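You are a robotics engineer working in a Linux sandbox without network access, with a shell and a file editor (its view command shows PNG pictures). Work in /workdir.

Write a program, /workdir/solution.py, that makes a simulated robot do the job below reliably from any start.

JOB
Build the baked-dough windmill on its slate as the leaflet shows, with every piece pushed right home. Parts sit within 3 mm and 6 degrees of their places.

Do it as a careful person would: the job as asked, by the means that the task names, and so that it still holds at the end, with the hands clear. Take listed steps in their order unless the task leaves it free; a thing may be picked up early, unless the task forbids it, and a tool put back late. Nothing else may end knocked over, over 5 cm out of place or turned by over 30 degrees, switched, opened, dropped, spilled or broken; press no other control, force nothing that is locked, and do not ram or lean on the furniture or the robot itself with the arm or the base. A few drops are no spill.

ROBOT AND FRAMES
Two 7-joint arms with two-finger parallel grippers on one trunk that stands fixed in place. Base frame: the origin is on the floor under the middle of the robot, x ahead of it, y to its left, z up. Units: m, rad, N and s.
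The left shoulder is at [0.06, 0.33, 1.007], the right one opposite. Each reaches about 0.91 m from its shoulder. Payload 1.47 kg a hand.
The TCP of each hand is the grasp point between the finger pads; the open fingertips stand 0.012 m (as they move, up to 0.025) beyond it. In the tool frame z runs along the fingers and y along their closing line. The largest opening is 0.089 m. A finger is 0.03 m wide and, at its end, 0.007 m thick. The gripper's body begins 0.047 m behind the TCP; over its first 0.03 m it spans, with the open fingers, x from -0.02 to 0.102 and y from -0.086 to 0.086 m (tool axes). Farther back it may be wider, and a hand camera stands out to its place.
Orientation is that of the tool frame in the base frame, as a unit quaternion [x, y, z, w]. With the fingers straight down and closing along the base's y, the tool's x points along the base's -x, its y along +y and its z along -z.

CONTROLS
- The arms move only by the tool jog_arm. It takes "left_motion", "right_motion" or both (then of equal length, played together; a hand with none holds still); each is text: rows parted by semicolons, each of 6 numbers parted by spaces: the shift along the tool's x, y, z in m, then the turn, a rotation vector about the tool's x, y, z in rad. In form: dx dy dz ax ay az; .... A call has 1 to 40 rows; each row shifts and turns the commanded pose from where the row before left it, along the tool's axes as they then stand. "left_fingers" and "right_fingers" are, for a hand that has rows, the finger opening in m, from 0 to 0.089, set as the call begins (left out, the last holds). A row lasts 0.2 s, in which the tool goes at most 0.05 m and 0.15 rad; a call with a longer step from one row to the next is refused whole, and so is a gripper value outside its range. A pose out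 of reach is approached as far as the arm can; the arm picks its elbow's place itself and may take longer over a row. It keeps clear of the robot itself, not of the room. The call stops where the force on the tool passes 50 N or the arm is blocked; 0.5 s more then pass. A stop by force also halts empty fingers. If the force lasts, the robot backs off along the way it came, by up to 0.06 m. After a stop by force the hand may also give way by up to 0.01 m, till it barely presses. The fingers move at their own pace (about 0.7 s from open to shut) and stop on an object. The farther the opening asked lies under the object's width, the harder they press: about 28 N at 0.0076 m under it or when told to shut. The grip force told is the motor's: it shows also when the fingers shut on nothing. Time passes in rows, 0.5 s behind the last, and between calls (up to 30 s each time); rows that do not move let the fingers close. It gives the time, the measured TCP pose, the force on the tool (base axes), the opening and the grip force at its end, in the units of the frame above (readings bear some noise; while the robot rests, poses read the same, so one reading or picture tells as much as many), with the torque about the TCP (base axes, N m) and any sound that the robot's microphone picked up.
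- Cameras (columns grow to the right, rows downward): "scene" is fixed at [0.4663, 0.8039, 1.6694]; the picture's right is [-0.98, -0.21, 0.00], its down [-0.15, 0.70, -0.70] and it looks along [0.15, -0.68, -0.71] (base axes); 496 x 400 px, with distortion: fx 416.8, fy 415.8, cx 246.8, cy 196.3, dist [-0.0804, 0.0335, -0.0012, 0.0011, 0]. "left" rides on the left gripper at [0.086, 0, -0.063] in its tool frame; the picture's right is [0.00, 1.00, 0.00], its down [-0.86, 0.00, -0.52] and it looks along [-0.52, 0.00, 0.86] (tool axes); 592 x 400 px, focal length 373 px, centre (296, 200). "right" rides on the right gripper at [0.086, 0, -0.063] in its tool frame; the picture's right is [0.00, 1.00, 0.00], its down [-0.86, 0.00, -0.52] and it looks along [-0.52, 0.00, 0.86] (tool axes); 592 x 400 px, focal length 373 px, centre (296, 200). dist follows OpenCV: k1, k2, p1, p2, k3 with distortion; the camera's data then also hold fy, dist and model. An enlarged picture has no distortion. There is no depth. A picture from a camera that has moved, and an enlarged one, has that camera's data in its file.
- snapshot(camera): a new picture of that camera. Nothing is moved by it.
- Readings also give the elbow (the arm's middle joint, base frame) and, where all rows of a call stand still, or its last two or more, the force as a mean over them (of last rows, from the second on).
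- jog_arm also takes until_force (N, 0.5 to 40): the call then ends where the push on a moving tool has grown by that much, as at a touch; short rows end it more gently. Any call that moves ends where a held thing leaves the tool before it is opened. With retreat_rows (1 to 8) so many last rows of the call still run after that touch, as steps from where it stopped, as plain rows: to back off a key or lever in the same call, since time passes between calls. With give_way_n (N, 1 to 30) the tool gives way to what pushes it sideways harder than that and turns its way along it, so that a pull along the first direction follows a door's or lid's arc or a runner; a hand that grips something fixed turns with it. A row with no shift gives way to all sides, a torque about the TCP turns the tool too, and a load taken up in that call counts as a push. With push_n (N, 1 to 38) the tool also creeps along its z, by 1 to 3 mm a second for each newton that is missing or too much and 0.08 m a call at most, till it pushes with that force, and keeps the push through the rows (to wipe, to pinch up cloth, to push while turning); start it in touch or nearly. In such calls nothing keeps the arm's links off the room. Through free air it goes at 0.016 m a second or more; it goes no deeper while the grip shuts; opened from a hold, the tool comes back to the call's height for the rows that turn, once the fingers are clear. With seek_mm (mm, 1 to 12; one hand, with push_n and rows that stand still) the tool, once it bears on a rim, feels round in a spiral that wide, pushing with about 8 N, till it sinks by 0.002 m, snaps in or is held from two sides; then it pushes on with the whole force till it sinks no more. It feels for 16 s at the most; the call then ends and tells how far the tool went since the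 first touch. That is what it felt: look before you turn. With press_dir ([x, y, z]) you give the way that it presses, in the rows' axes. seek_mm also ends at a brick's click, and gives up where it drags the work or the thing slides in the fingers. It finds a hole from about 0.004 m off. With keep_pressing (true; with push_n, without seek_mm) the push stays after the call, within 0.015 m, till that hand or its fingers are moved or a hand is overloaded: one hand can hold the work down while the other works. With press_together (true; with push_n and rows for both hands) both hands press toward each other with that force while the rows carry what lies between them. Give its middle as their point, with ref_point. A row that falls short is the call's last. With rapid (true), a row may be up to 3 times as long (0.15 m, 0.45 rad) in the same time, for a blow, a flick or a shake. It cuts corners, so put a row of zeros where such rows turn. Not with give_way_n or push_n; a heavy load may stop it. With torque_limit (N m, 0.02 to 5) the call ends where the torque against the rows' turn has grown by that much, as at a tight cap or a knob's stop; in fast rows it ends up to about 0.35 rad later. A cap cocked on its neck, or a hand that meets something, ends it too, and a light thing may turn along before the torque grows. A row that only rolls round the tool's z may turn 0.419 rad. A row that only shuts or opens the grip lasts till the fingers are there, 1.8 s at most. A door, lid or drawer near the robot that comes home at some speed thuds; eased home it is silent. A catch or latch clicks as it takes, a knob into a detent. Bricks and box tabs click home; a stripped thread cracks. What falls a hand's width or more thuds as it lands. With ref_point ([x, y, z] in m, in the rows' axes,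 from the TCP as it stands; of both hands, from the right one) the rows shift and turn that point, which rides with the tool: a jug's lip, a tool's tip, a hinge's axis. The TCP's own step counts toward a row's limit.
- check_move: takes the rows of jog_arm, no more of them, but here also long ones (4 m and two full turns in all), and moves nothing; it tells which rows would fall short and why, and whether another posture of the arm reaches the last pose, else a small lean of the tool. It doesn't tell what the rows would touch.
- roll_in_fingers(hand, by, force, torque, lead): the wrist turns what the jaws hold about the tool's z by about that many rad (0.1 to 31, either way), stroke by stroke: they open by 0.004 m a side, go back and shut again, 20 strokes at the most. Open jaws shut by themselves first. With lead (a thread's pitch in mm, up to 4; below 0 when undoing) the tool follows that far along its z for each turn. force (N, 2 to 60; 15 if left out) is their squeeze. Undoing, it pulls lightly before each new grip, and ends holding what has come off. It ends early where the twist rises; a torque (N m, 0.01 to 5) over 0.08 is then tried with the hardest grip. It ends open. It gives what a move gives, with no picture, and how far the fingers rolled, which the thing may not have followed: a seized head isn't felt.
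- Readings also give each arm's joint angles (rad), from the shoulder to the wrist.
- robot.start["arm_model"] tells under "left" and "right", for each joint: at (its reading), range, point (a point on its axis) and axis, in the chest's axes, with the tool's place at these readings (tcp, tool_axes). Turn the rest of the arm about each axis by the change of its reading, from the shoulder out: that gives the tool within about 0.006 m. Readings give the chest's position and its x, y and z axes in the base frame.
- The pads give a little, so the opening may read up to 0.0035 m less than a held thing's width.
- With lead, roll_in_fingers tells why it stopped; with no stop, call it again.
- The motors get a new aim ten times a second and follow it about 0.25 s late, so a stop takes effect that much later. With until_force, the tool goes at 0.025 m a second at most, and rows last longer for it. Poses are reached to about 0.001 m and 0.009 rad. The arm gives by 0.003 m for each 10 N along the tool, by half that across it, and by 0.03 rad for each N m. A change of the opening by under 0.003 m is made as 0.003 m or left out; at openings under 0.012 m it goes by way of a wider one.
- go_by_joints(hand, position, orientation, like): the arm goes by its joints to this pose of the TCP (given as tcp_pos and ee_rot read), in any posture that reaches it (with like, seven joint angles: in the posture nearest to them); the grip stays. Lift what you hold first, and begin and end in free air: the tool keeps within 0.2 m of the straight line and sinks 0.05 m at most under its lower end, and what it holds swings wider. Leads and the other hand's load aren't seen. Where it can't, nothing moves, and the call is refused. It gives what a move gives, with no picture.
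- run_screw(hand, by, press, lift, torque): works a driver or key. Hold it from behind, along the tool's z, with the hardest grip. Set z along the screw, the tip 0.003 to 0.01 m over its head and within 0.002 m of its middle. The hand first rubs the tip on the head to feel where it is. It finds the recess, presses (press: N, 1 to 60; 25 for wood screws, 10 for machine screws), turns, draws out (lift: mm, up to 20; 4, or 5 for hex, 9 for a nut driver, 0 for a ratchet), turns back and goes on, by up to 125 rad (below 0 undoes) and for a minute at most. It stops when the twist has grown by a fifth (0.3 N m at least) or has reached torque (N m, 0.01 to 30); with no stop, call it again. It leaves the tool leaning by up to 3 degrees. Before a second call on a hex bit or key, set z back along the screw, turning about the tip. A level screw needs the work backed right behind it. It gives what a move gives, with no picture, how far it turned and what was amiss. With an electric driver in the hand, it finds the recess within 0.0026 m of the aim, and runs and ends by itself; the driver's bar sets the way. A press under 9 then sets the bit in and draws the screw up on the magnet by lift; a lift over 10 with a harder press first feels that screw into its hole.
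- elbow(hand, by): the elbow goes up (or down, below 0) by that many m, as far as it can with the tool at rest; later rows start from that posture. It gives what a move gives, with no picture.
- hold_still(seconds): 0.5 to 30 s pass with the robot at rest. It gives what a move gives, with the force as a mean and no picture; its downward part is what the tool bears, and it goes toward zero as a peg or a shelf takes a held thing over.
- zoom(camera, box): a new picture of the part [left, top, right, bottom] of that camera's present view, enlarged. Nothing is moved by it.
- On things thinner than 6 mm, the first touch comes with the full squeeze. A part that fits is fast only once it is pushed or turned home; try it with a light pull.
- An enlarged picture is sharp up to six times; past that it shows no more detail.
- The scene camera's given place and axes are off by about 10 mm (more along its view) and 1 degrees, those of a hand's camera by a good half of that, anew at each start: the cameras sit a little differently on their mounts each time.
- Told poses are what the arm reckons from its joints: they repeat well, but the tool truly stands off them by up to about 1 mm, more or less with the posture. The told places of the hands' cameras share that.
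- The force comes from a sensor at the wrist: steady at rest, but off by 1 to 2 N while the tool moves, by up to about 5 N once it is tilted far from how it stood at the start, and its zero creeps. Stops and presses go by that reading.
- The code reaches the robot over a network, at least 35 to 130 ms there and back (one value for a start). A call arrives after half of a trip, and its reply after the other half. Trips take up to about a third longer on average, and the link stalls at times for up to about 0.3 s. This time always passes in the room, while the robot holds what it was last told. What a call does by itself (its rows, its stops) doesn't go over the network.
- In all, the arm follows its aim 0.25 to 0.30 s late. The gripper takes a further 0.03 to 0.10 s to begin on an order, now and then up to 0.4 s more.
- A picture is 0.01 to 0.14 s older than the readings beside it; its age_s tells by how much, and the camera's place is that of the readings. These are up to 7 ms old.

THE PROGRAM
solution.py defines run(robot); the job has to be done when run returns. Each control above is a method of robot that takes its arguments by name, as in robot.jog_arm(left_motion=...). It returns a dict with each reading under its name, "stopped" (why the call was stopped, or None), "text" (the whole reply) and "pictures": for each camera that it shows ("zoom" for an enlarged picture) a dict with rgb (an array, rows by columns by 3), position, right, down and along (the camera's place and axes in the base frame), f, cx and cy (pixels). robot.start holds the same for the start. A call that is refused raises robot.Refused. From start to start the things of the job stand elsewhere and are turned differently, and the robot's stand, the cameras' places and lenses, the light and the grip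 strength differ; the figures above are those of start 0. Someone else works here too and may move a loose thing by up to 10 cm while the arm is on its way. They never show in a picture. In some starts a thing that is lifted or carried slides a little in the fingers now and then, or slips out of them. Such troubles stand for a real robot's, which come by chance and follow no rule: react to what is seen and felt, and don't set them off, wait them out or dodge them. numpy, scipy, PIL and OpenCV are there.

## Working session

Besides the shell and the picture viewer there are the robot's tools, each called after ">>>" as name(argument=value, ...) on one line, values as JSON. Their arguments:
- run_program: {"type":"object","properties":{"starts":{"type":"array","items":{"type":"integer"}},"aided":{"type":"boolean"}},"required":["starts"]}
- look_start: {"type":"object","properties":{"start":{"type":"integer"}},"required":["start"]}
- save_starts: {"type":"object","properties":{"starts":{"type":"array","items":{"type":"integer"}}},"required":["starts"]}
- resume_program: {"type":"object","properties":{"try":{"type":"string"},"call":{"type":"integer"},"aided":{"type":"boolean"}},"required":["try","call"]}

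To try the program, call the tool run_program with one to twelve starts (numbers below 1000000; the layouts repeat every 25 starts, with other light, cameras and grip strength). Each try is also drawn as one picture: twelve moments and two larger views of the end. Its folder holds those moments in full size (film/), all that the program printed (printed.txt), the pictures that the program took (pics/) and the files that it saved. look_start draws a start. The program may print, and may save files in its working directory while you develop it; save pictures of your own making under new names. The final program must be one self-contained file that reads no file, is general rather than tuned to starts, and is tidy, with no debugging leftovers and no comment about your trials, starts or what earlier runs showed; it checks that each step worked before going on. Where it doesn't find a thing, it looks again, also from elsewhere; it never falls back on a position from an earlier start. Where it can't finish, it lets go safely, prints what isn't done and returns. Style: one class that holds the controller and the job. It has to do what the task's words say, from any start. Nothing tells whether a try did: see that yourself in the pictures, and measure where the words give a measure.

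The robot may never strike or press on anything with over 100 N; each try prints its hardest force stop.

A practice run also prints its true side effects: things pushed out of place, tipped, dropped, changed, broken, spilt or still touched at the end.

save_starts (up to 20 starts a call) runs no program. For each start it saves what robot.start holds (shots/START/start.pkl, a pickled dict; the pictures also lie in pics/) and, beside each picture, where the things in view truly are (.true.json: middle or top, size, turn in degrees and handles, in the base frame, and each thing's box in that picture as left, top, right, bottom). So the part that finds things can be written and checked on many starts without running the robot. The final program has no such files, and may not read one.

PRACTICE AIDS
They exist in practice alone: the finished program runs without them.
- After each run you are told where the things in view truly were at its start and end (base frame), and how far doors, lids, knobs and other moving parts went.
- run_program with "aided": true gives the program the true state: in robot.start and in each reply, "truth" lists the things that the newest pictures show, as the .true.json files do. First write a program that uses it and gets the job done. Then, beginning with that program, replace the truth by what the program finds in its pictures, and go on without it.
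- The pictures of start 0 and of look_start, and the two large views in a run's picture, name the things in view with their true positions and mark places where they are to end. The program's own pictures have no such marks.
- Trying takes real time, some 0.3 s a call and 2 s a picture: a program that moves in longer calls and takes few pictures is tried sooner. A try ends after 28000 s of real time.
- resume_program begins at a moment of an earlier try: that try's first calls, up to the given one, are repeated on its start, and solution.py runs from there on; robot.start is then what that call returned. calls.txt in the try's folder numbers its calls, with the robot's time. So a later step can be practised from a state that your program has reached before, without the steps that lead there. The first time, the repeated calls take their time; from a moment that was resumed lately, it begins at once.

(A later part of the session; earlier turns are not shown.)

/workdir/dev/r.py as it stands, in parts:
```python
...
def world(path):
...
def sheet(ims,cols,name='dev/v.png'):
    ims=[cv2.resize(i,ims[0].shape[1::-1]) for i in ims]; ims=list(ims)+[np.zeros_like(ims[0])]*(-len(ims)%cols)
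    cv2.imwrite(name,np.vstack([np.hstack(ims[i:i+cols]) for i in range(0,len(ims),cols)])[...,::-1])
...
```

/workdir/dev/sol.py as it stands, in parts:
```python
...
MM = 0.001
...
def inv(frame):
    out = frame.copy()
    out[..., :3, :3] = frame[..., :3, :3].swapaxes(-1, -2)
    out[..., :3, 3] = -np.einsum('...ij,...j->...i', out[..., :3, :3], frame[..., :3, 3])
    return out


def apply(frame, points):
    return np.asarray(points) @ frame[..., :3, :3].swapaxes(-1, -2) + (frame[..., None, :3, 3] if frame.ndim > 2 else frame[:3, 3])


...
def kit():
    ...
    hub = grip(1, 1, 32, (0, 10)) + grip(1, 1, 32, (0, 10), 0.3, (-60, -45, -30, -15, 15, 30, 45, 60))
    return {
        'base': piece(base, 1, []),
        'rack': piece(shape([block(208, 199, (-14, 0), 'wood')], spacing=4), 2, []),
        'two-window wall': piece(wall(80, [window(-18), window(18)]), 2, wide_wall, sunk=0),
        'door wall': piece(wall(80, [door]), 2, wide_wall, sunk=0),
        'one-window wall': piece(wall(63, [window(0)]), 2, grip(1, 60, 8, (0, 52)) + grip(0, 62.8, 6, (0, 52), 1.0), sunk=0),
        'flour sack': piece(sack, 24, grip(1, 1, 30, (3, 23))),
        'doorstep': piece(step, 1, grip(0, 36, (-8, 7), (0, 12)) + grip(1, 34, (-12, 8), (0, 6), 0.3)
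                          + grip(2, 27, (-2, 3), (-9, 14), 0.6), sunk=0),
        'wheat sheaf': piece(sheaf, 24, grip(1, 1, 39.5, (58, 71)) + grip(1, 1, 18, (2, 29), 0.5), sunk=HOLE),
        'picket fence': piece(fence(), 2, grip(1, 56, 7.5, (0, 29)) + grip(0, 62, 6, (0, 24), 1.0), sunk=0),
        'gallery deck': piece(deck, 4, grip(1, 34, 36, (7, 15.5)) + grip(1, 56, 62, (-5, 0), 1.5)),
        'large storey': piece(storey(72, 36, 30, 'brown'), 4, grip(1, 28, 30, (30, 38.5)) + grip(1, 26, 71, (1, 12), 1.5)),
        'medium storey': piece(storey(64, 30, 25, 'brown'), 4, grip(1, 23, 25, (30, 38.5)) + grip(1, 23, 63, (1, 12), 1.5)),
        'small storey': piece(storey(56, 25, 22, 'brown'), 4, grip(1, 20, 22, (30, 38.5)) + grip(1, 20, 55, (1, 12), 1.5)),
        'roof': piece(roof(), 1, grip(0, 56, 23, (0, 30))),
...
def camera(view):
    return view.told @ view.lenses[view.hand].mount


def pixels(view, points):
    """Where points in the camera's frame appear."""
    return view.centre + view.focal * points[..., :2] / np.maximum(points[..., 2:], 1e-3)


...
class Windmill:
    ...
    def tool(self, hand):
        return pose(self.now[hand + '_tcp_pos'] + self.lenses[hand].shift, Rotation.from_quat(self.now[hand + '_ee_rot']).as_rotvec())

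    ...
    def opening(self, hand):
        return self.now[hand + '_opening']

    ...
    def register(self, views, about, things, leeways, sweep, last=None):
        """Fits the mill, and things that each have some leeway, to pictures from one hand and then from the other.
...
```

```bash
cd /workdir && awk '$1>=614' runs/023_start104/log.txt | grep -v " reg" | cut -c1-150 | sed -E 's/ M \[.*//' | head -60; cat dev/g3.py
```

```text
 614  1484s    short [ 0.8  0.7 28. ] [ 0.  -0.2 -0.1] [4.2 5.1 7.6] home [719.1  71.9 943.4] [0.3s]
 616  1488s     felt [-0.7, -0.9, 0.3] [671.9  71.6 942.9]
 617  1490s     free  [682.1  71.2 942.1] F [-1.6, -0.9, 0.9]
 618  1492s     felt [-1.3, -0.9, 0.9] [682.2  71.2 942.9]
 620  1492s     short [ 0.7  0.2 18.8] [ 0.   0.3 -0. ] [3.9 5.4 7. ] home [720.1  71.9 943.1] [0.3s]
 621  1494s     free  [690.4  71.6 942.2] F [-1.6, -0.8, 1.1]
 622  1496s     felt [-1.3, -0.7, 1.0] [690.5  71.4 942.8]
 624  1496s     short NONE
 625  1498s     free  [696.6  71.5 942.7] F [-1.8, -1.1, 0.9]
 626  1499s     felt [-1.5, -1.1, 0.8] [696.7  71.4 943.4]
 628  1499s     short NONE
 628  1499s    slide_in False
 631  1503s    short NONE
 631  1503s   !! insert the hub cap or its seat does not look as it should
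 631  1503s   check_base
 638  1531s   base 0.8 [760.4  69.5 774. ] 0.1 err [ 0.4 -0.5  0. ] y-90.1/-90 t0.0/0 [1.0s]
 638  1531s   put_away hub cap
 643  1551s     STOP  [ 549.7 -128.6  780.1] F [0.3, -0.3, 0.3]
 643  1551s     let go hub cap [0.3, -0.3, 0.3] by force [ 549.5 -129.2  757. ]
 645  1554s   route hub cap left final 3.03 w 26 z src [-0.0, -0.0, -1.0] dst [1.0, -0.0, -0.0] [3.2s]
 647  1559s    spot hub cap 0.64 moved [0.7 2. ]  [0.0s]
 649  1564s    free  [ 550.2 -127.2  780.4] F [0.1, -0.3, -0.3]
 652  1569s   picked None o 0.0252 F 11.7 [0.1s]
 654  1581s    watch ['left', 'right'] [-0.2  0.9 -0.3] [0.6s]
 656  1581s    short [ 1.3 -0.  59.3] [-0.5  0.7 -0.4] [4.6 5.6 6.4] home [734.2  71.5 945.3] [0.9s]
 659  1585s    short [-0.2  0.6 28.2] [-0.2 -0.5  0.2] [4.2 5.3 7. ] home [734.2  71.5 945.2] [0.3s]
 661  1588s     felt [-0.9, -0.9, -0.3] [687.   71.2 944.6]
 662  1590s     free  [696.7  71.3 943.8] F [-1.5, -0.9, 0.2]
 663  1592s     felt [-1.5, -0.8, -0.1] [696.7  71.3 944.5]
 665  1592s     short [-0.1 -0.1 18.9] [ 0.2 -0.1 -0.3] [4.2 4.6 7. ] home [735.   71.6 945.1] [0.3s]
 665  1592s    slide_in False
 668  1594s    short NONE
 668  1594s   !! insert the hub cap or its seat does not look as it should
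 668  1594s   check_base
 675  1623s   base 0.84 [760.2  69.6 774. ] 0.0 err [ 0.2 -0.4  0. ] y-90.0/-90 t0.0/0 [0.9s]
 675  1623s   put_away hub cap
 680  1643s     STOP  [ 550.1 -128.6  780.8] F [0.4, -0.1, -0.1]
 680  1643s     let go hub cap [0.4, -0.1, -0.1] by force [ 549.8 -128.7  757.1]
 682  1647s   route hub cap left final 3.03 w 26 z src [-0.0, -0.0, -1.0] dst [1.0, -0.0, -0.0] [3.1s]
 684  1651s    spot hub cap 0.63 moved [1.3 1.3]  [0.0s]
 686  1656s    free  [ 551.1 -129.2  780.5] F [0.3, -0.2, -0.8]
 689  1662s   picked None o 0.0252 F 11.1 [0.0s]
 691  1674s    watch ['left', 'right'] [-0.2  0.9 -0.3] [0.6s]
 693  1674s    short NONE
 693  1674s   !! insert the hub cap or its seat does not look as it should
 693  1674s   check_base
 700  1702s   base 0.84 [760.2  69.6 774. ] 0.0 err [ 0.2 -0.4  0. ] y-90.0/-90 t0.0/0 [0.9s]
 700  1702s   put_away hub cap
 705  1722s     STOP  [ 550.  -129.5  781. ] F [0.3, -0.2, 0.2]
 705  1722s     let go hub cap [0.3, -0.2, 0.2] by force [ 549.2 -128.9  757. ]
 707  1725s   route hub cap left final 3.03 w 26 z src [-0.0, -0.0, -1.0] dst [1.0, -0.0, -0.0] [3.1s]
 709  1730s    spot hub cap 0.64 moved [0.7 1. ]  [0.0s]
 711  1735s    free  [ 550.5 -129.2  780. ] F [0.3, -0.1, -0.4]
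 714  1740s   picked None o 0.0252 F 11.5 [0.0s]
 716  1752s    watch ['left', 'right'] [-0.   0.9 -0.4] [0.6s]
 718  1752s    short NONE
 718  1752s   !! insert the hub cap or its seat does not look as it should
 718  1752s  !! mount mounting the hub cap did not work
 718  1752s  abandon hub cap
 724  1786s   STOP  [547.4   0.  781.6] F [0.6, -0.5, -0.3]
# crops round the first thing: g3.py reg.pkl ... ; shows raw | prior-pose overlay | fit overlay
from g1 import *
ims=[]
for p in [a for a in sys.argv[1:] if a[0]!='-']:
    w,V,s=world(p); th=[w.all[i] for i in s['i']]; CAP.clear(); about,lee,*more=s['args']
    SPY.truth=s['truth']; r=w.register(V,about,th,lee,*(more or [8])); a_reg(w,r,0,0,V,about,th,lee,8)
    for v in V:
        c=pixels(v,apply(inv(camera(v)),apply(r.frames[0],th[0].form.middle))); d=length(apply(inv(camera(v)),w.middle(th[0])))
        k=150/(th[0].form.radius*v.focal/d)
        for raw in (True,False): ims.append(cv2.getRectSubPix(overlay(v,k,raw),(340,300),tuple(map(float,c*k))))
sheet(ims,4)
```

```bash
cd /workdir && cat dev/g1.py; for s in 102 108 109 112 115 117; do echo == $s; awk '/MOUNT hub cap/,0' runs/023_start$s/log.txt | grep -E "short|felt|slide_in|route|VERI|spot" | cut -c1-120 | sed -E 's/ M \[.*//; s/\[[0-9.]+s\]//' | head -14; done; python dev/g3.py runs/023_start104/s0593_reg.pkl runs/023_start104/s0599_reg.pkl runs/023_start104/s0620_reg.pkl >/dev/null
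```

```text
# overlay of register results: g1.py run/sNNNN_reg.pkl ... [-2 second views only] [-r raw]
from r import *
CAP=[]
H=open('dev/hooks.py').read(); SPY=SimpleNamespace(truth=[]); LOG=print
exec(H[H.index('def vs_truth'):H.index('def wrap(')]); exec(H[H.index('def a_reg'):H.index("wrap('register'")])
_ag=sol.agreement
def ag(seen,frames): CAP.extend(zip(seen,frames)); return _ag(seen,frames)
sol.agreement=ag
def overlay(v,scale=1.6,raw=False):
    im=cv2.resize((255*(v.rgb/255.)**.75).astype(np.uint8),None,fx=scale,fy=scale,interpolation=cv2.INTER_CUBIC)
    for k,(s,f) in enumerate([c for c in CAP if c[0].view is v and len(c[0].points) and not raw]):
        uv,n=projected(v,apply(f,s.points),s.along@f[:3,:3].T); off,cl=nearest_edges(v,uv,n,1.5); good=cl*np.exp(-(off/1.3)**2)>.3
        for u,g in zip(uv,good): cv2.circle(im,tuple(np.round(((u+.5)*scale-.5)*16).astype(int)),14,(0,255,255) if g else (255,0,255),-1,cv2.LINE_AA,4)
    return im
if __name__=='__main__':
    ims=[]
    for p in [a for a in sys.argv[1:] if a[0]!='-']:
        w,V,s=world(p); th=[w.all[i] for i in s['i']]; CAP.clear()
        about,lee,*more=s['args'] if 'args' in s else (w.middle(th[-1]),[IN_HAND if th[-1].hand else LOOSE])
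        if 'args' not in s: th=th[-1:]
        SPY.truth=s['truth']; more=more or [8]; a_reg(w,w.register(V,about,th,lee,*more),0,0,V,about,th,lee,*more)
        ims+=[overlay(v,raw='-r' in sys.argv) for v in V['-2' in sys.argv:]]
    sheet(ims,2)
== 102
 649  1464s   route hub cap left final 3.28 w 26 z src [0.0, 0.0, -1.0] dst [1.0, -0.0, -0.0] 
 654  1486s    spot hub cap 0.64 moved [0.7 0.9]  
 664  1513s    short [-1.9  0.3 41.8] [-0.5  0.8  0.6] [5.9 5.5 6.7] home [567.5  19.5 943.9] 
 667  1517s    short [-0.2  0.2 27.7] [-0.2  0.  -0. ] [5.6 5.4 7.7] home [567.6  19.6 943.8] 
 669  1520s     felt [0.9, -0.6, -0.6] [520.8  19.9 943.2]
 671  1524s     felt [0.5, -0.6, -0.5] [531.   19.3 943.1]
 673  1524s     short [ 0.3  0.6 17.2] [-0.2 -0.2 -0.1] [5.1 4.7 7.5] home [567.5  19.4 943.3] 
 675  1528s     felt [0.4, -0.4, -0.6] [538.4  20.  943.3]
 677  1528s     short [0.5 0.7 9.3] [-0.2  0.2 -0.1] [5.2 5.5 6.7] home [567.2  20.4 943.3] 
 679  1532s     felt [0.5, -0.5, -0.5] [546.   19.7 943.4]
 680  1533s    slide_in True
 686  1537s    VERIFIED hub cap  local [ -0.4 -38.8 169. ]
== 108
 539  1205s   route hub cap left final 3.42 w 26 z src [-0.0, -0.0, -1.0] dst [1.0, -0.0, -0.0] 
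 544  1231s    spot hub cap 0.67 moved [0.5 0.4]  
 553  1254s    short [-1.3 -0.7 42.4] [-0.3  0.2  0.1] [5.5 5.8 7.3] home [517.9  70.3 943.8] 
 556  1257s    short [-0.2 -0.6 27.8] [ 0.2 -0.4 -0.1] [5.4 5.7 7.9] home [518.1  70.  944.1] 
 559  1258s    short [ 0.   0.8 27.7] [-0.2  0.1  0.2] [5.3 5.8 7.5] home [517.9  70.3 944.1] 
 561  1261s     felt [1.1, -1.2, 0.5] [470.4  70.3 944.5]
 563  1265s     felt [1.1, -1.4, 0.5] [479.8  70.1 944.1]
 565  1265s     short [ 0.1  0.2 18.7] [ 0.1  0.  -0.2] [5.  5.3 7.8] home [518.5  70.1 944.1] 
 567  1269s     felt [1.0, -1.2, 0.1] [489.   70.5 944.5]
 569  1272s     felt [1.2, -1.0, 0.3] [495.5  70.5 944.8]
 570  1274s    slide_in True
 576  1278s    VERIFIED hub cap  local [  0.2 -38.2 169. ]
== 109
 615  1370s   route hub cap left final 3.22 w 26 z src [-0.0, 0.0, -1.0] dst [1.0, -0.0, -0.0] 
 619  1394s    spot hub cap 0.62 moved [0.6 0.4]  
 628  1417s    short [ 2.8 -0.3 42.9] [-0.5 -0.3 -0.3] [5.3 5.4 7.1] home [579.3  70.6 944.5] 
 631  1420s    short [-0.5  0.1 28.2] [-0.3  0.2  0.3] [5.2 5.5 7.2] home [579.5  70.5 944.4] 
 633  1424s     felt [-0.2, 0.3, 0.1] [522.1  70.9 943.6]
 635  1428s     felt [-1.4, 0.5, 0.0] [532.9  69.5 943.7]
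 637  1428s     short [ 0.1  0.1 18.9] [ 0.2  0.2 -0.1] [5.  5.2 7.2] home [580.7  69.9 944.7] 
 637  1428s    slide_in False
 640  1430s    short [-0.   0.5 32.1] [ 0.2  0.4 -0.2] [5.3 5.4 7.3] home [579.8  70.4 944.5] 
 642  1435s     felt [-0.5, 0.4, -0.1] [522.7  70.1 943.7]
 644  1438s     felt [-1.2, 0.6, 0.5] [533.1  70.3 943. ]
 646  1438s     short [-0.3  0.5 18.5] [ 0.2 -0.2  0. ] [5.  5.1 7. ] home [580.4  69.9 943.6] 
 646  1438s    slide_in False
 649  1441s    short [ 0.6 -0.3 32.3] [ 0.3 -0.2 -0.2] [5.3 5.3 7.4] home [580.3  70.6 944.7] 
== 112
 571  1325s   route hub cap left final 3.08 w 26 z src [-0.22, -0.15, -0.96] dst [0.97, 0.26, -0.0] 
 576  1349s    spot hub cap 0.67 moved [0.3 0.3]  
 585  1371s    short [ 1.4 -1.  41.3] [-0.4 -0.  -0.8] [4.8 5.9 7.4] home [716.6 -26.8 943.8] 
 588  1375s    short [ 0.6  0.1 27.8] [-0. -0. -0.] [4.6 6.1 8.3] home [716.5 -26.7 943.8] 
 590  1378s     felt [1.2, -0.7, -0.3] [667.7 -22.3 943.7]
 592  1382s     felt [0.8, -0.8, -0.3] [678.6 -22.  944.5]
 594  1382s     short [-0.   0.  18.8] [ 0.2  0.  -0. ] [4.2 5.4 8.1] home [717.7 -26.6 944.6] 
 596  1386s     felt [0.5, -0.9, 0.0] [686.  -21.6 943.5]
 598  1386s     short NONE
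 598  1386s    slide_in False
 601  1389s    short [ 0.7  0.1 40.9] [0.9 0.7 0.7] [3.1 6.  6. ] home [725.6 -26.7 943.8] 
 604  1394s    short NONE
 617  1439s   route hub cap left final 2.91 w 26 z src [0.0, 0.0, -1.0] dst [1.0, 0.0, -0.0] 
 619  1444s    spot hub cap 0.69 moved [1.4 2.3]  
== 115
 637  1467s   route hub cap left final 2.95 w 26 z src [0.25, 0.08, -0.97] dst [0.97, 0.13, -0.22] 
 642  1492s    spot hub cap 0.71 moved [0.5 0.8]  
 652  1524s    short [ 0.  -0.2 41.7] [-0.6 -0.   0.4] [5.8 6.  6.7] home [617.4 -79.7 943.9] 
 654  1529s     felt [-0.5, 0.1, -0.2] [568.7 -77.2 939.5]
 656  1533s     felt [-0.4, 0.2, -0.6] [579.  -77.3 939.7]
 658  1533s     short [ 0.5  0.1 17.9] [0.  0.  0.1] [5.6 5.8 7.1] home [617.7 -79.2 944.1] 
 660  1536s     felt [-0.6, 0.0, -0.3] [586.6 -77.5 939.8]
 662  1540s     felt [-0.3, 0.1, -0.4] [594.4 -77.3 940.3]
 663  1541s    slide_in True
 669  1545s    VERIFIED hub cap  local [  0.3 -39.5 169. ]
== 117
 675  1660s   route hub cap right final 3.07 w 26 z src [-0.0, -0.0, -1.0] dst [1.0, 0.05, -0.0] 
 679  1682s    spot hub cap 0.54 moved [0.8 1.1]  
 688  1705s    short [ 0.8  0.3 41. ] [-0.3 -0.9  0.5] [4.  4.6 6.8] home [642.2 -76.2 943.1] 
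 691  1709s    short [-0.   0.5 28.1] [ 0.  -0.1 -0.1] [3.9 4.7 7.4] home [642.3 -76.2 943.4] 
 693  1712s     felt [1.0, -1.4, -0.1] [584.2 -80.6 943.6]
 695  1716s     felt [-0.2, -1.3, 0.1] [594.6 -79.9 943.3]
 697  1716s     short [ 0.1  0.  18.4] [ 0.1 -0.  -0.1] [3.4 4.6 7.6] home [643.  -76.  943.4] 
 697  1716s    slide_in False
 700  1718s    short [ 0.   0.6 32.2] [-0.2  0.1 -0.2] [3.9 4.5 7.3] home [643.  -76.3 943.4] 
 702  1724s     felt [1.1, -1.4, 0.0] [585.6 -80.7 942.5]
 704  1728s     felt [-0.1, -1.4, 0.0] [594.9 -80.4 942.9]
 706  1728s     short [-0.  0. 19.] [ 0.1  0.1 -0.1] [3.5 4.5 7.8] home [643.8 -76.3 943.3] 
 706  1728s    slide_in False
 709  1730s    short [-0.8  0.4 32.8] [-0.2 -0.1 -0.1] [4.1 4.2 7.3] home [643.6 -76.6 943.5] 
```

View /workdir/dev/v.png

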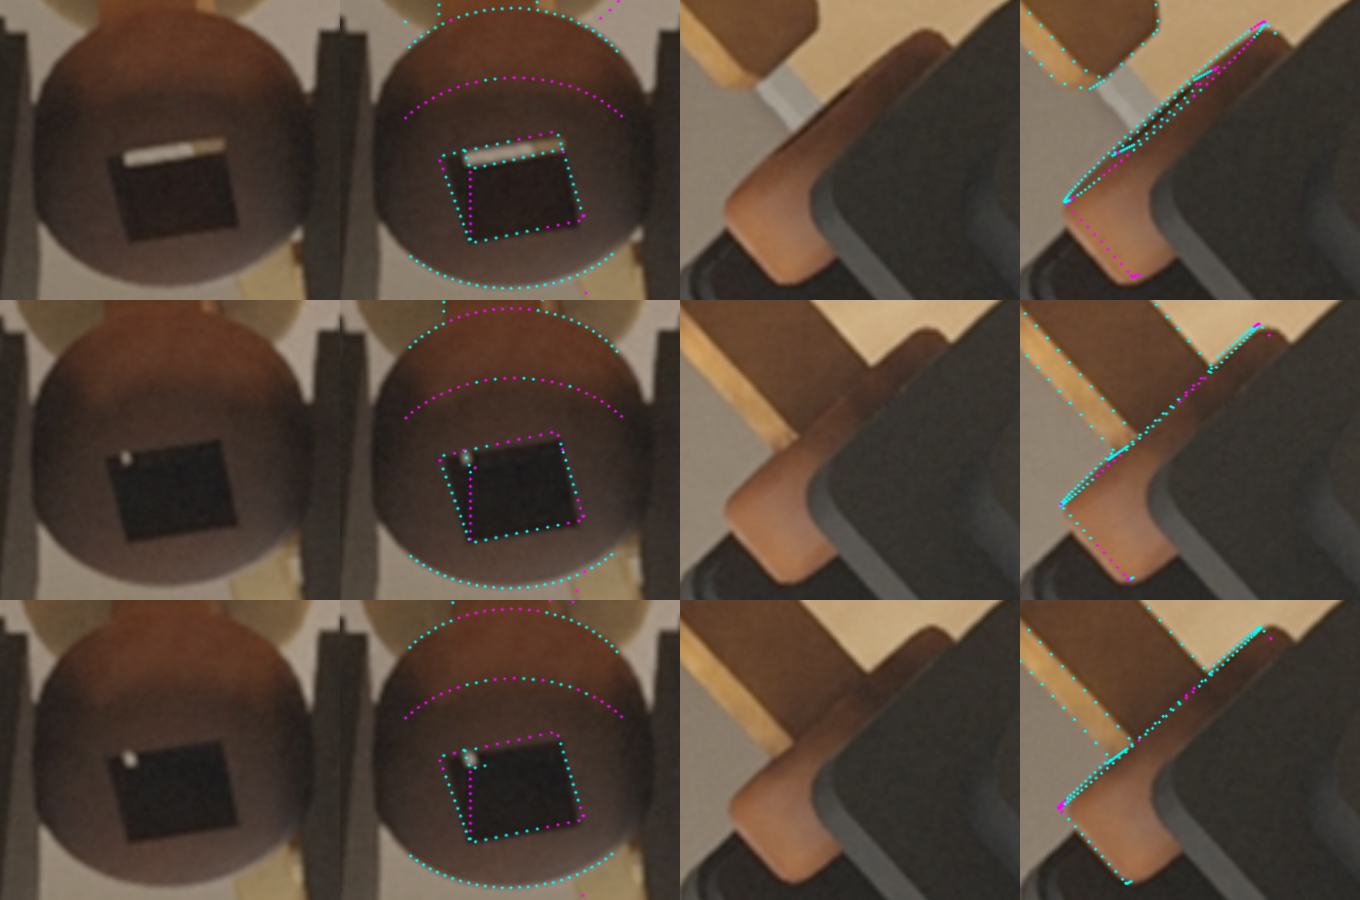

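```bash
cd /workdir && cat > dev/t5.py <<'EOF'
from r import *
def rect(v,frame,z,half=18,k=10):
    g=(np.arange(2*half*k)+.5)/k-half; xs,ys=np.meshgrid(g,-g)
    uv=pixels(v,apply(inv(camera(v))@frame,np.stack([xs,ys,0*xs+z],-1)*MM)).astype(np.float32)
    im=cv2.remap((255*(v.rgb/255.)**.6).astype(np.uint8),uv[...,0],uv[...,1],cv2.INTER_CUBIC)
    for s in (-5,5):
        c=int((s+half)*k)
        for a in (range(0,8*k),range((2*half-8)*k,2*half*k)): im[c,a]=im[a,c]=(0,255,255)
    for sx in (-5,5):
        for sy in (-5,5): cv2.circle(im,(int((sx+half)*k),int((sy+half)*k)),2,(255,255,0),-1)
    return im
ims=[]
for st,n in ((102,667),(108,559),(115,652),(104,593),(109,631),(112,588),(117,691),(104,523)):
    w,V,s=world(f'runs/023_start{st}/s{n:04d}_reg.pkl'); th=[w.all[i] for i in s['i']]; about,lee,*more=s['args']
    r=w.register(V,about,th,lee,*more); f=r.frames[0]; T=w.tool(th[0].hand)
    print(st,th[0].name,'closing in piece',(inv(f)@T)[:3,1].round(2),'squash',r.numbers[18:20].round(3).tolist(),w.opening(th[0].hand))
    top=9.8 if (inv(f)@camera(V[0]))[2,3]>0 else .2
    ims.append(rect(V[0],f,top))
sheet(ims,4)
EOF
python dev/t5.py
```

```text
102 hub cap closing in piece [-0.3  1.   0. ] squash [-0.027, -0.035] 0.0255
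108 hub cap closing in piece [-0.7  0.7 -0. ] squash [-0.022, -0.037] 0.0255
115 hub cap closing in piece [-0.5  0.9  0. ] squash [-0.014, -0.029] 0.0252
104 hub cap closing in piece [-0.3  1.   0. ] squash [-0.037, -0.034] 0.0252
109 hub cap closing in piece [-0.5  0.9 -0. ] squash [-0.029, -0.033] 0.0253
112 hub cap closing in piece [-0. -1.  0.] squash [-0.019, -0.032] 0.0256
117 hub cap closing in piece [-0.5  0.9  0. ] squash [-0.02, -0.032] 0.0255
104 dark sail closing in piece [ 0.7 -0.7  0. ] squash [-0.017, -0.007] 0.0304
```

View /workdir/dev/v.png

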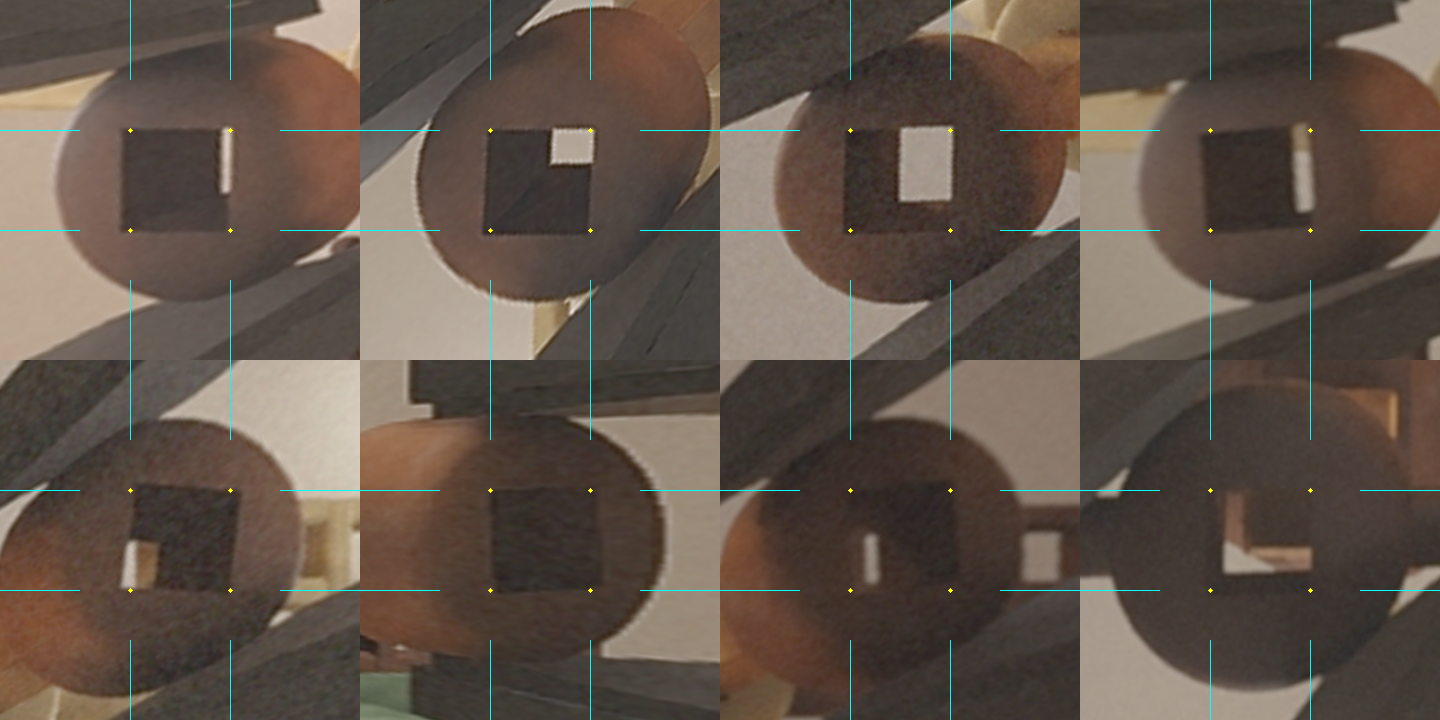

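```bash
cd /workdir; for s in 102 115 108 109; do echo == $s; awk '/MOUNT doorstep/,/MOUNT wheat/' runs/023_start$s/log.txt | grep -vE "watch|picked|hunt|check_base| base |free|/28|set_down" | sed -E 's/ M \[.*//; s/\[[0-9.]+s\]//; s/ +/ /g; s/doorstep//; s/mill ([0-9.]+) [^|]*/mill \1 /; s/ home.*//' | cut -c1-150 | head -34; done
```

```text
== 102
 181 470s ==== MOUNT  real 872
 181 470s route  right final 5.14 w 36 z src [0.42, 0.16, -0.89] dst [0.87, -0.0, -0.5] 
 185 492s spot  0.66 moved [1.1 3.1] err [ 1. 0.8 -0.5] y110.6/111 t90.0/90 
 195 519s reg2/8 mill 0.56 |  0.59 [-0.6 -0.1 -0.2][ 0. -0.5 -0.3] err [0.3 0. 0. ] y-89.8/-90 t0.8/0
 195 519s reg2/8 mill 0.51 |  0.78 [-0.3 0.1 0.3][-0. 0.1 0.1] err [-0.1 -2.1 11.8] y-90.1/-90 t17.6/0
 195 519s reg2/8 mill 0.54 |  0.56 [-5.5 -0.1 5.7][-0.1 0. 0.1] err [ 0.9 -0.1 1.4] y-90.2/-90 t8.9/0
 195 519s short [ 2.1 -0.7 41.3] [17.6 0.2 -0.1] [5.1 7.8]
 198 522s reg2/t mill 0.34 |  0.74 [-0.4 0.1 0.3][-0. 0.2 0. ] err [ 2.9 -1.9 10.9] y-90.1/-90 t0.3/17
 198 522s reg2/8 mill 0.37 |  0.59 [-4.2 -0.2 3.4][ 0. -0.6 -0.2] err [ 2.5 -1.3 3.6] y-90.1/-90 t0.4/17
 198 522s reg2/8 mill 0.35 |  0.44 [ 2. -1.1 -1.9][-0. 0.2 -0.3] err [ 2.6 -4. 20.5] y-89.1/-90 t6.1/17
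 198 522s short [-0.1 1.9 19.7] [ 0.3 0.1 -0.1] [3.4 7.4]
 201 525s reg2/t mill 0.46 |  0.60 [ 0.5 0.1 -0.2][-0. 0.2 0. ] err [ 1.7 -1.6 8.2] y-90.2/-90 t0.1/12
 201 525s reg2/8 mill 0.45 |  0.59 [-4.9 -0.4 4.9][-0.1 0.4 0.1] err [-0.2 -1.2 -0.6] y-90.2/-90 t1.9/12
 201 525s reg2/8 mill 0.45 |  0.52 [ 4.4 -0. -4.2][-0.1 -0.2 -0.2] err [ 2.3 -1.6 17.7] y-89.8/-90 t2.3/12
 201 525s short [-0.4 0.7 17. ] [ 0.1 -0.1 -0.1] [4.6 6. ]
 203 529s STOP [567.2 22.4 805.5] F [-0.9, -0.9, -1.3]
 206 531s reg2/8 mill 0.64 |  0.57 [-1.8 -0.2 2.5][-0.1 0.5 0.3] err [ 1.6 -2. -0.3] y-89.7/-90 t0.3/11
 206 531s reg2/8 mill 0.62 |  0.41 [ 6.9 0.2 -7. ][-0. -0.2 0.2] err [ 2.6 -0.2 17.9] y-90.4/-90 t1.1/11
 206 531s reg2/8 mill 0.53 |  0.58 [ 1.1 -0.4 -1. ][0. 0.2 0.2] err [ 2.9 -2.5 13.2] y-90.0/-90 t3.9/11
 206 531s short [ 0. -2.4 16.5] [ 0.3 -0.1 0.3] [6.4 5.7]
 209 534s reg2/t mill 0.55 |  0.62 [-1.9 -0.2 2.7][-0.1 0.5 0.3] err [ 1. -2.3 -0.8] y-90.3/-91 t0.4/12
 209 534s short [ 0.3 -1. 15. ] [ 0.2 0.4 -0.3] [5.5 6.2]
 211 538s STOP [571.1 21.6 802.3] F [-1.2, -0.6, -0.4]
 214 540s reg2/8 mill 0.40 |  0.63 [-1.4 -0.2 2.1][-0.1 0.7 0.1] err [ 1.9 -1.1 -2. ] y-90.3/-90 t0.4/12
 214 540s reg2/8 mill 0.42 |  0.65 [ 5. -0.4 -4.8][0. 0.2 0.2] err [ 3.5 -0.7 18.6] y-90.0/-90 t3.5/12
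 214 540s reg2/8 mill 0.39 |  0.50 [ 10.7 1.1 -10. ][ 0.1 0.4 -0.3] err [ 3.3 -1.8 21.8] y-89.9/-90 t1.9/12
 214 540s short [-0.9 1.2 18. ] [-0.4 0.2 0. ] [4.5 6.4]
 217 542s reg2/t mill 0.54 |  0.62 [-1.8 -0.4 2.6][-0.1 0.7 0.2] err [ 1. -1. -0.4] y-90.1/-90 t0.3/12
 217 542s short [ 1. -1. 15.4] [ 0.3 -0.1 -0.1] [5.4 6.2]
 219 546s STOP [569.8 21. 805.2] F [-1.3, -0.9, -0.7]
 222 548s reg2/8 mill 0.45 |  0.65 [-1.8 -0.2 2.4][-0.1 0.5 0.2] err [ 0.4 -2.4 -1.8] y-89.8/-90 t0.4/12
 222 548s reg2/8 mill 0.41 |  0.43 [ 9.6 1.5 -9.1][ 0. 0.5 -0. ] err [ 3.9 -2.9 22.5] y-90.0/-90 t1.8/12
 222 548s reg2/8 mill 0.43 |  0.47 [ 8.1 0.1 -7.6][0.1 0.5 0.1] err [ 4.3 -0.5 23.7] y-90.0/-90 t3.4/12
 222 548s short [ 1.4 -0.6 18. ] [ 0.1 -0.4 0.3] [4.5 6.5]
== 115
 178 434s ==== MOUNT  real 770
 178 434s route  left REST 0.9 w 36 z src [0.05, -0.45, -0.89] dst [-0.22, 0.13, -0.97] 
 184 461s spot  0.73 moved [2.8 5. ] err [ 0. -0.8 -0.7] y-169.2/-169 t46.3/43 
 192 482s STOP [464.3 26.9 787.3] F [-0.1, 0.1, 0.2]
 192 482s let go  [-0.1, 0.1, 0.2] by force [457.8 30.6 763.9]
 194 485s route  right final 1.75 w 36 z src [-0.0, 0.0, -1.0] dst [-0.0, 0.0, -1.0] 
 198 499s spot  0.48 moved [0.4 0.4] err [-0.2 0.3 0.2] y-120.3/-120 t0.2/0 
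 207 520s reg2/8 mill 0.60 |  0.37 [-1.7 -0.7 -8.6][-0.1 -0. -0. ] err [-2.5 0.5 8.9] y-90.3/-90 t0.3/0
 207 520s reg2/8 mill 0.61 |  0.49 [ 4.5 -0.3 -4. ][-0.1 -0.1 -0.4] err [ 8.1 -1.1 7.9] y-90.5/-90 t15.7/0
 207 520s reg2/8 mill 0.61 |  0.28 [-5.2 0.5 -1.7][ 0. 0.4 -0.1] err [ 9.9 -1.4 17.3] y-89.6/-90 t13.5/0
 207 520s short [-0.9 2.7 37.9] [-0.4 0.2 -0.6] [6. 4.5]
 210 524s reg2/t mill 0.57 |  0.32 [ 3.2 -1. -11.8][-0. -0.2 0.3] err [ 3.2 1.1 12.1] y-90.1/-90 t0.4/1
 210 524s reg2/8 mill 0.58 |  0.42 [ 1.1 -0. -0.3][ 0. -0.2 -0.3] err [ 1. -0. 0.5] y-89.2/-90 t0.3/1
 210 524s reg2/8 mill 0.56 |  0.56 [ 1.2 0.1 -5.4][-0. 0. -0.9] err [-3.2 -1.1 13.5] y-86.6/-90 t25.4/1
 210 524s reg2/8 mill 0.57 |  0.29 [ 4. 2.9 -3.4][ 0. -0. 0.2] err [22.1 -3.1 13.7] y-89.7/-90 t15.9/1
 210 524s short [ 2.1 -7.8 16.6] [-25.4 -0.7 3.5] [5.6 5.6]
 213 527s reg2/t mill 0.50 |  0.21 [ 2.5 0.1 -5.8][-0. 0. -0.9] err [-3.8 -1.9 15.6] y-90.1/-91 t0.6/11
 213 527s reg2/8 mill 0.55 |  0.51 [-1. -0.4 9.4][ 0.1 -0.2 -0.1] err [-0.5 -1.1 0.1] y-91.1/-91 t0.2/11
 213 527s reg2/8 mill 0.55 |  0.48 [ 2.6 -0. -2.1][-0.1 -0.2 -0.1] err [ 3.9 -3.2 11.2] y-90.6/-91 t5.7/11
 213 527s reg2/8 mill 0.55 |  0.40 [-0.4 -0.1 0.6][-0.1 -0.1 0.2] err [ 0.4 -2.6 2.8] y-90.0/-91 t11.7/11
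 213 527s short [0.2 1.5 3.9] [ 0.1 0.2 -1. ] [5.5 5.1]
 215 533s STOP [614.5 -78.6 802.5] F [0.7, -0.8, 0.4]
 218 535s reg2/8 mill 0.62 |  0.44 [ 1.3 -0.4 -1.1][ 0.1 0. -0. ] err [-2.9 -0.8 10.3] y-90.0/-90 t0.1/10
 218 535s reg2/8 mill 0.58 |  0.42 [ 5.1 -1.9 -5.5][-0.1 0. 0.1] err [ 3. 1.9 11.8] y-90.5/-90 t17.5/10
 218 535s reg2/8 mill 0.62 |  0.57 [ 4.1 -0.8 -4. ][-0.1 0.5 -0.1] err [ 1.9 -1.7 9.8] y-90.0/-90 t32.3/10
 218 535s short [ 0.5 6.3 28. ] [32.2 2.4 -0.5] [6.2 5.7]
 221 539s reg2/t mill 0.56 |  0.36 [ 4.1 -0.8 -4.3][-0.1 0.5 -0.1] err [ 7.1 -1.2 6.8] y-90.0/-90 t0.2/42
 221 539s reg2/8 mill 0.56 |  0.48 [-7.9 0. 1.1][-0. -0. -0.1] err [-5.5 -2.1 2.8] y-90.0/-90 t0.9/42
 221 539s reg2/8 mill 0.55 |  0.13 [ 4. 0.1 -7.8][0. 0. 0.] err [12. -1. 21.9] y-88.5/-90 t0.8/42
 221 539s reg2/8 mill 0.54 |  0.64 [-0.4 0.1 -2.4][-0.1 0.2 -1.8] err [16.8 -3.7 10.5] y-86.3/-90 t1.9/42
 221 539s short [ 1.7 9.7 20.3] [-1.4 -1.3 3.8] [5.4 6.4]
 224 542s reg2/t mill 0.55 |  0.30 [ 0.1 0.1 -2.4][-0.1 0.2 -1.8] err [15.5 -5.5 10.5] y-90.3/-94 t0.8/35
 224 542s reg2/8 mill 0.57 |  0.32 [-1.1 0.1 -3.7][ 0.1 -0.1 -0. ] err [14.5 -5.1 12.1] y-92.6/-94 t0.6/35
 224 542s reg2/8 mill 0.56 |  0.22 [3.2 1.1 1.9][ 0.1 -0.1 0.1] err [29. -8.2 8.6] y-95.2/-94 t12.9/35
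== 108
 168 423s ==== MOUNT  real 743
 168 423s route  left REST 1.47 w 36 z src [-0.26, 0.0, -0.96] dst [-0.22, 0.13, -0.97] 
 171 439s spot  0.53 moved [1.1 0.5] err [-1.2 -0.5 0.1] y-89.9/-90 t0.1/0 
 179 457s STOP [413. -19. 792.7] F [0.6, -0.3, -0.1]
 179 457s let go  [0.6, -0.3, -0.1] by force [409.5 -16.9 762.7]
 181 461s route  left final 1.97 w 36 z src [-0.0, 0.0, -1.0] dst [-0.0, 0.0, -1.0] 
 183 462s spot  0.54 moved [0.5 0.3] err [-0.1 -0.3 0. ] y-120.3/-120 t0.1/0 
 192 483s reg2/8 mill 0.63 |  0.52 [-0.2 0.7 -1.2][ 0.1 0.3 -0. ] err [ 0.5 -0.6 1. ] y-89.9/-90 t0.5/0
 192 483s reg2/8 mill 0.64 |  0.68 [-0.1 0.1 0.5][ 0. -0.3 0.2] err [-0.7 3.2 -1.2] y-89.3/-90 t6.1/0
 192 483s reg2/8 mill 0.64 |  0.61 [-1.5 0. 3.5][-0. 0.4 0.1] err [ 1.5 -1.8 0.6] y-90.7/-90 t11.5/0
 192 483s short [-4.2 -1.5 26.9] [ 6.1 -0.7 0.9] [6.4 6.8]
 195 486s reg2/t mill 0.53 |  0.35 [-0.2 0.1 1. ][ 0. -0.3 0.2] err [-1.2 3.5 -1.2] y-90.2/-91 t0.1/6
 195 486s reg2/8 mill 0.55 |  0.20 [2. 0.1 2.4][ 0. -0. -0.] err [ 0.8 3.6 -2.7] y-89.9/-91 t0.3/6
 195 486s reg2/8 mill 0.54 |  0.35 [-2.2 -2.9 3.7][-0.1 -0.1 0. ] err [17.7 7.1 0.5] y-89.4/-91 t2.0/6
 195 486s short [ 0.5 -0.5 13.3] [0.2 0.1 0.2] [5.5 3.8]
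 197 490s STOP [523.7 68.1 810.6] F [0.4, 0.3, -0.7]
 200 492s reg2/8 mill 0.49 |  0.44 [-0.4 0.1 1.8][-0. -0. 0.1] err [-2.4 3.3 -3.2] y-90.5/-91 t0.2/5
 200 492s reg2/8 mill 0.48 |  0.70 [ 0.2 -0. -0. ][-0.1 0. 0.2] err [-3. 2.7 7. ] y-89.0/-91 t4.3/5
 200 492s reg2/8 mill 0.49 |  0.57 [-0.9 0. 1.1][-0. 0.1 -0. ] err [ 7.4 -1.2 12.9] y-90.9/-91 t25.0/5
 200 492s short [ 0.4 -1.2 29.7] [-4.3 -0.8 1.2] [4.8 7. ]
 203 495s reg2/t mill 0.45 |  0.01 [ 0.2 -0. -0.1][-0.1 0. 0.2] err [-3.7 2.3 6.6] y-89.8/-92 t0.2/1
 203 495s reg2/8 mill 0.46 |  0.00 [0. 0. 0.5][ 0. -0. 0.] err [-3.9 2.1 6.5] y-89.4/-92 t0.2/1
 203 495s reg2/8 mill 0.47 |  0.10 [ 9.5 -0.2 1.8][ 0. -0. 0.1] err [ 8.7 -0.5 17.2] y-93.1/-92 t15.0/1
 203 495s reg2/8 mill 0.47 |  0.25 [ 1.6 -0.1 -1.1][-0. -0. 0.1] err [-1.8 2.4 18.8] y-88.6/-92 t16.1/1
 203 495s short NONE
 203 495s !! insert the  or its seat does not look as it should
 209 514s put_away 
 213 532s STOP [401.3 -15.7 782.3] F [0.6, 0.0, -0.5]
 213 532s let go  [0.6, 0.0, -0.5] by force [409.1 -17.3 773.7]
 215 535s route  left final 1.97 w 36 z src [-0.0, 0.0, -1.0] dst [-0.0, 0.0, -1.0] 
 218 547s spot  0.35 moved [2.3 3.6] err [ 3.8 -2.6 0.2] y-123.6/-124 t0.1/0 
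 227 567s reg2/8 mill 0.59 |  0.66 [-4.4 0.2 -0.3][ 0. 0.6 -0.3] err [-0.7 -0.7 0.3] y-89.9/-90 t1.2/0
 227 567s reg2/8 mill 0.59 |  0.73 [-0.1 0.2 0.5][ 0. 0. -0.] err [-1.3 0.6 -0.1] y-90.1/-90 t5.7/0
 227 567s short [ 0.7 -4.7 27.2] [1.2 0. 0.1] [5.9 6.7]
== 109
 184 461s ==== MOUNT  real 798
 184 461s route  left final 5.57 w 36 z src [0.06, 0.39, -0.92] dst [0.87, -0.0, -0.5] 
 188 480s spot  0.55 moved [1.1 0.7] err [-0. 1.5 0.5] y-137.6/-136 t74.8/74 
 197 504s reg2/8 mill 0.61 |  0.59 [-0.1 -0.3 0. ][ 0.2 0.2 -0.9] err [0.2 0.2 0.1] y-89.3/-89 t0.7/2
 197 504s reg2/8 mill 0.60 |  0.55 [-4.6 -0.1 7. ][-0. 0.7 0.1] err [0.6 2.1 4.6] y-89.1/-89 t14.8/2
 197 504s reg2/8 mill 0.66 |  0.64 [-1.1 0.4 2.6][ 0.3 -0.5 -1.1] err [ 1.5 -0.8 2.9] y-89.4/-89 t19.2/2
 197 504s short [-0.2 2.3 31. ] [19.2 -0.3 0.7] [6.6 6.4]
 200 507s reg2/t mill 0.39 |  0.60 [-0.9 0.4 2.3][ 0.4 -0.5 -1.2] err [ 1.9 -0.9 1.2] y-89.9/-89 t0.1/18
 200 507s reg2/8 mill 0.37 |  0.64 [ 6.2 -0.2 -4.6][ 0.3 0.2 -1. ] err [ 5.2 0. 10.1] y-90.6/-89 t0.5/18
 200 507s reg2/8 mill 0.38 |  0.65 [ 0.6 0.1 -0.8][-0. -0.5 0.1] err [ 4.3 -2.7 7. ] y-90.1/-89 t1.9/18
 200 507s reg2/8 mill 0.39 |  0.77 [ 0.6 0.1 -0.1][ 0. -0.1 -0. ] err [ 5.4 -0.6 12.7] y-89.8/-89 t0.9/18
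 200 507s short [-0.4 3.4 26.5] [-0.1 -0.9 0.2] [3.9 7.7]
 203 510s reg2/t mill 0.35 |  0.38 [-0.1 0.1 0.2][ 0. -0.1 -0. ] err [ 5. -0.7 9.9] y-89.6/-91 t0.7/10
 203 510s reg2/8 mill 0.50 |  0.56 [-1.7 0. 1.9][-0.3 0.4 1.2] err [ 1.1 -1. 8.6] y-90.1/-91 t1.8/10
 203 510s reg2/8 mill 0.46 |  0.55 [-4. 0.3 4. ][ 0. -0.2 0.1] err [-0.7 -3.5 0.3] y-91.1/-91 t3.7/10
 203 510s reg2/8 mill 0.49 |  0.62 [-4.6 0.4 4.5][ 0. -0.2 0.1] err [ 1.5 -1.7 5. ] y-91.1/-91 t5.7/10
 203 510s short [ 0. -1.9 18.8] [ 1.7 0.4 -0.1] [4.9 5.7]
 206 513s reg2/t mill 0.37 |  0.54 [-1.5 0. 1.4][-0.3 0.3 1.3] err [ 1.3 -0.5 4.6] y-90.3/-91 t0.3/10
 206 513s reg2/8 mill 0.37 |  0.50 [-1.3 0. 1.1][-0.2 0.2 0.9] err [ 1.3 -0.1 6.3] y-90.1/-91 t0.7/10
 206 513s reg2/8 mill 0.38 |  0.61 [-1.4 -0. 1. ][ 0. 0. -0.] err [ 1.7 -0.7 4.9] y-91.4/-91 t1.7/10
 206 513s reg2/8 mill 0.32 |  0.82 [-0.5 -0. 0.6][ 0. 0.2 -0.1] err [ 4.4 -1.2 8.2] y-92.3/-91 t4.9/10
 206 513s short [ 1.5 2.9 17.4] [ 4.6 1.6 -2.2] [3.6 8.1]
 208 518s STOP [568.8 71.4 804. ] F [0.0, 0.2, -0.1]
 211 519s reg2/8 mill 0.60 |  0.45 [-0.4 -0.5 -0.7][ 0.1 0.1 -0.3] err [ 1.6 -1. 7. ] y-89.3/-88 t0.5/7
 211 519s reg2/8 mill 0.60 |  0.59 [-0.3 -0.1 0.4][0. 0.1 0. ] err [ 0.2 0.2 -0.1] y-88.5/-88 t0.8/7
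 211 519s reg2/8 mill 0.60 |  0.57 [-1.7 -0. 2.3][-0. -0.1 0.1] err [ 0.8 -0.5 2.2] y-88.9/-88 t4.1/7
 211 519s short [-2.2 -4.8 16.7] [-0.4 0.7 1.5] [6. 5.9]
 214 522s reg2/t mill 0.40 |  0.48 [-0.5 -0.1 0.4][-0. 0.1 0. ] err [ 0.3 -0.3 -0.2] y-90.1/-90 t0.3/6
 214 522s reg2/8 mill 0.40 |  0.46 [0.1 0. 0.2][ 0. 0.4 -0.1] err [ 0.7 -0.5 -0. ] y-89.9/-90 t0.4/6
 214 522s reg2/8 mill 0.40 |  0.58 [ 0.1 -0.3 0.1][-0. 0.2 -0.1] err [ 4.2 -0.9 11.6] y-89.5/-90 t6.5/6
 214 522s short [ 0.3 -0.9 14.2] [-0.2 -0.4 0.2] [4.1 8. ]
 216 526s STOP [573. 70.4 803.2] F [-2.6, -0.5, 0.9]
 219 528s reg2/8 mill 0.37 |  0.55 [ 2.8 0. -1.8][ 0. -0.1 -0.1] err [ 0. -0.3 3.2] y-89.9/-90 t0.2/6
 219 528s reg2/8 mill 0.37 |  0.55 [ 1.7 -0.3 -1.1][-0.1 0.3 0.1] err [ 0.8 -2.4 9.6] y-89.1/-90 t4.6/6
```

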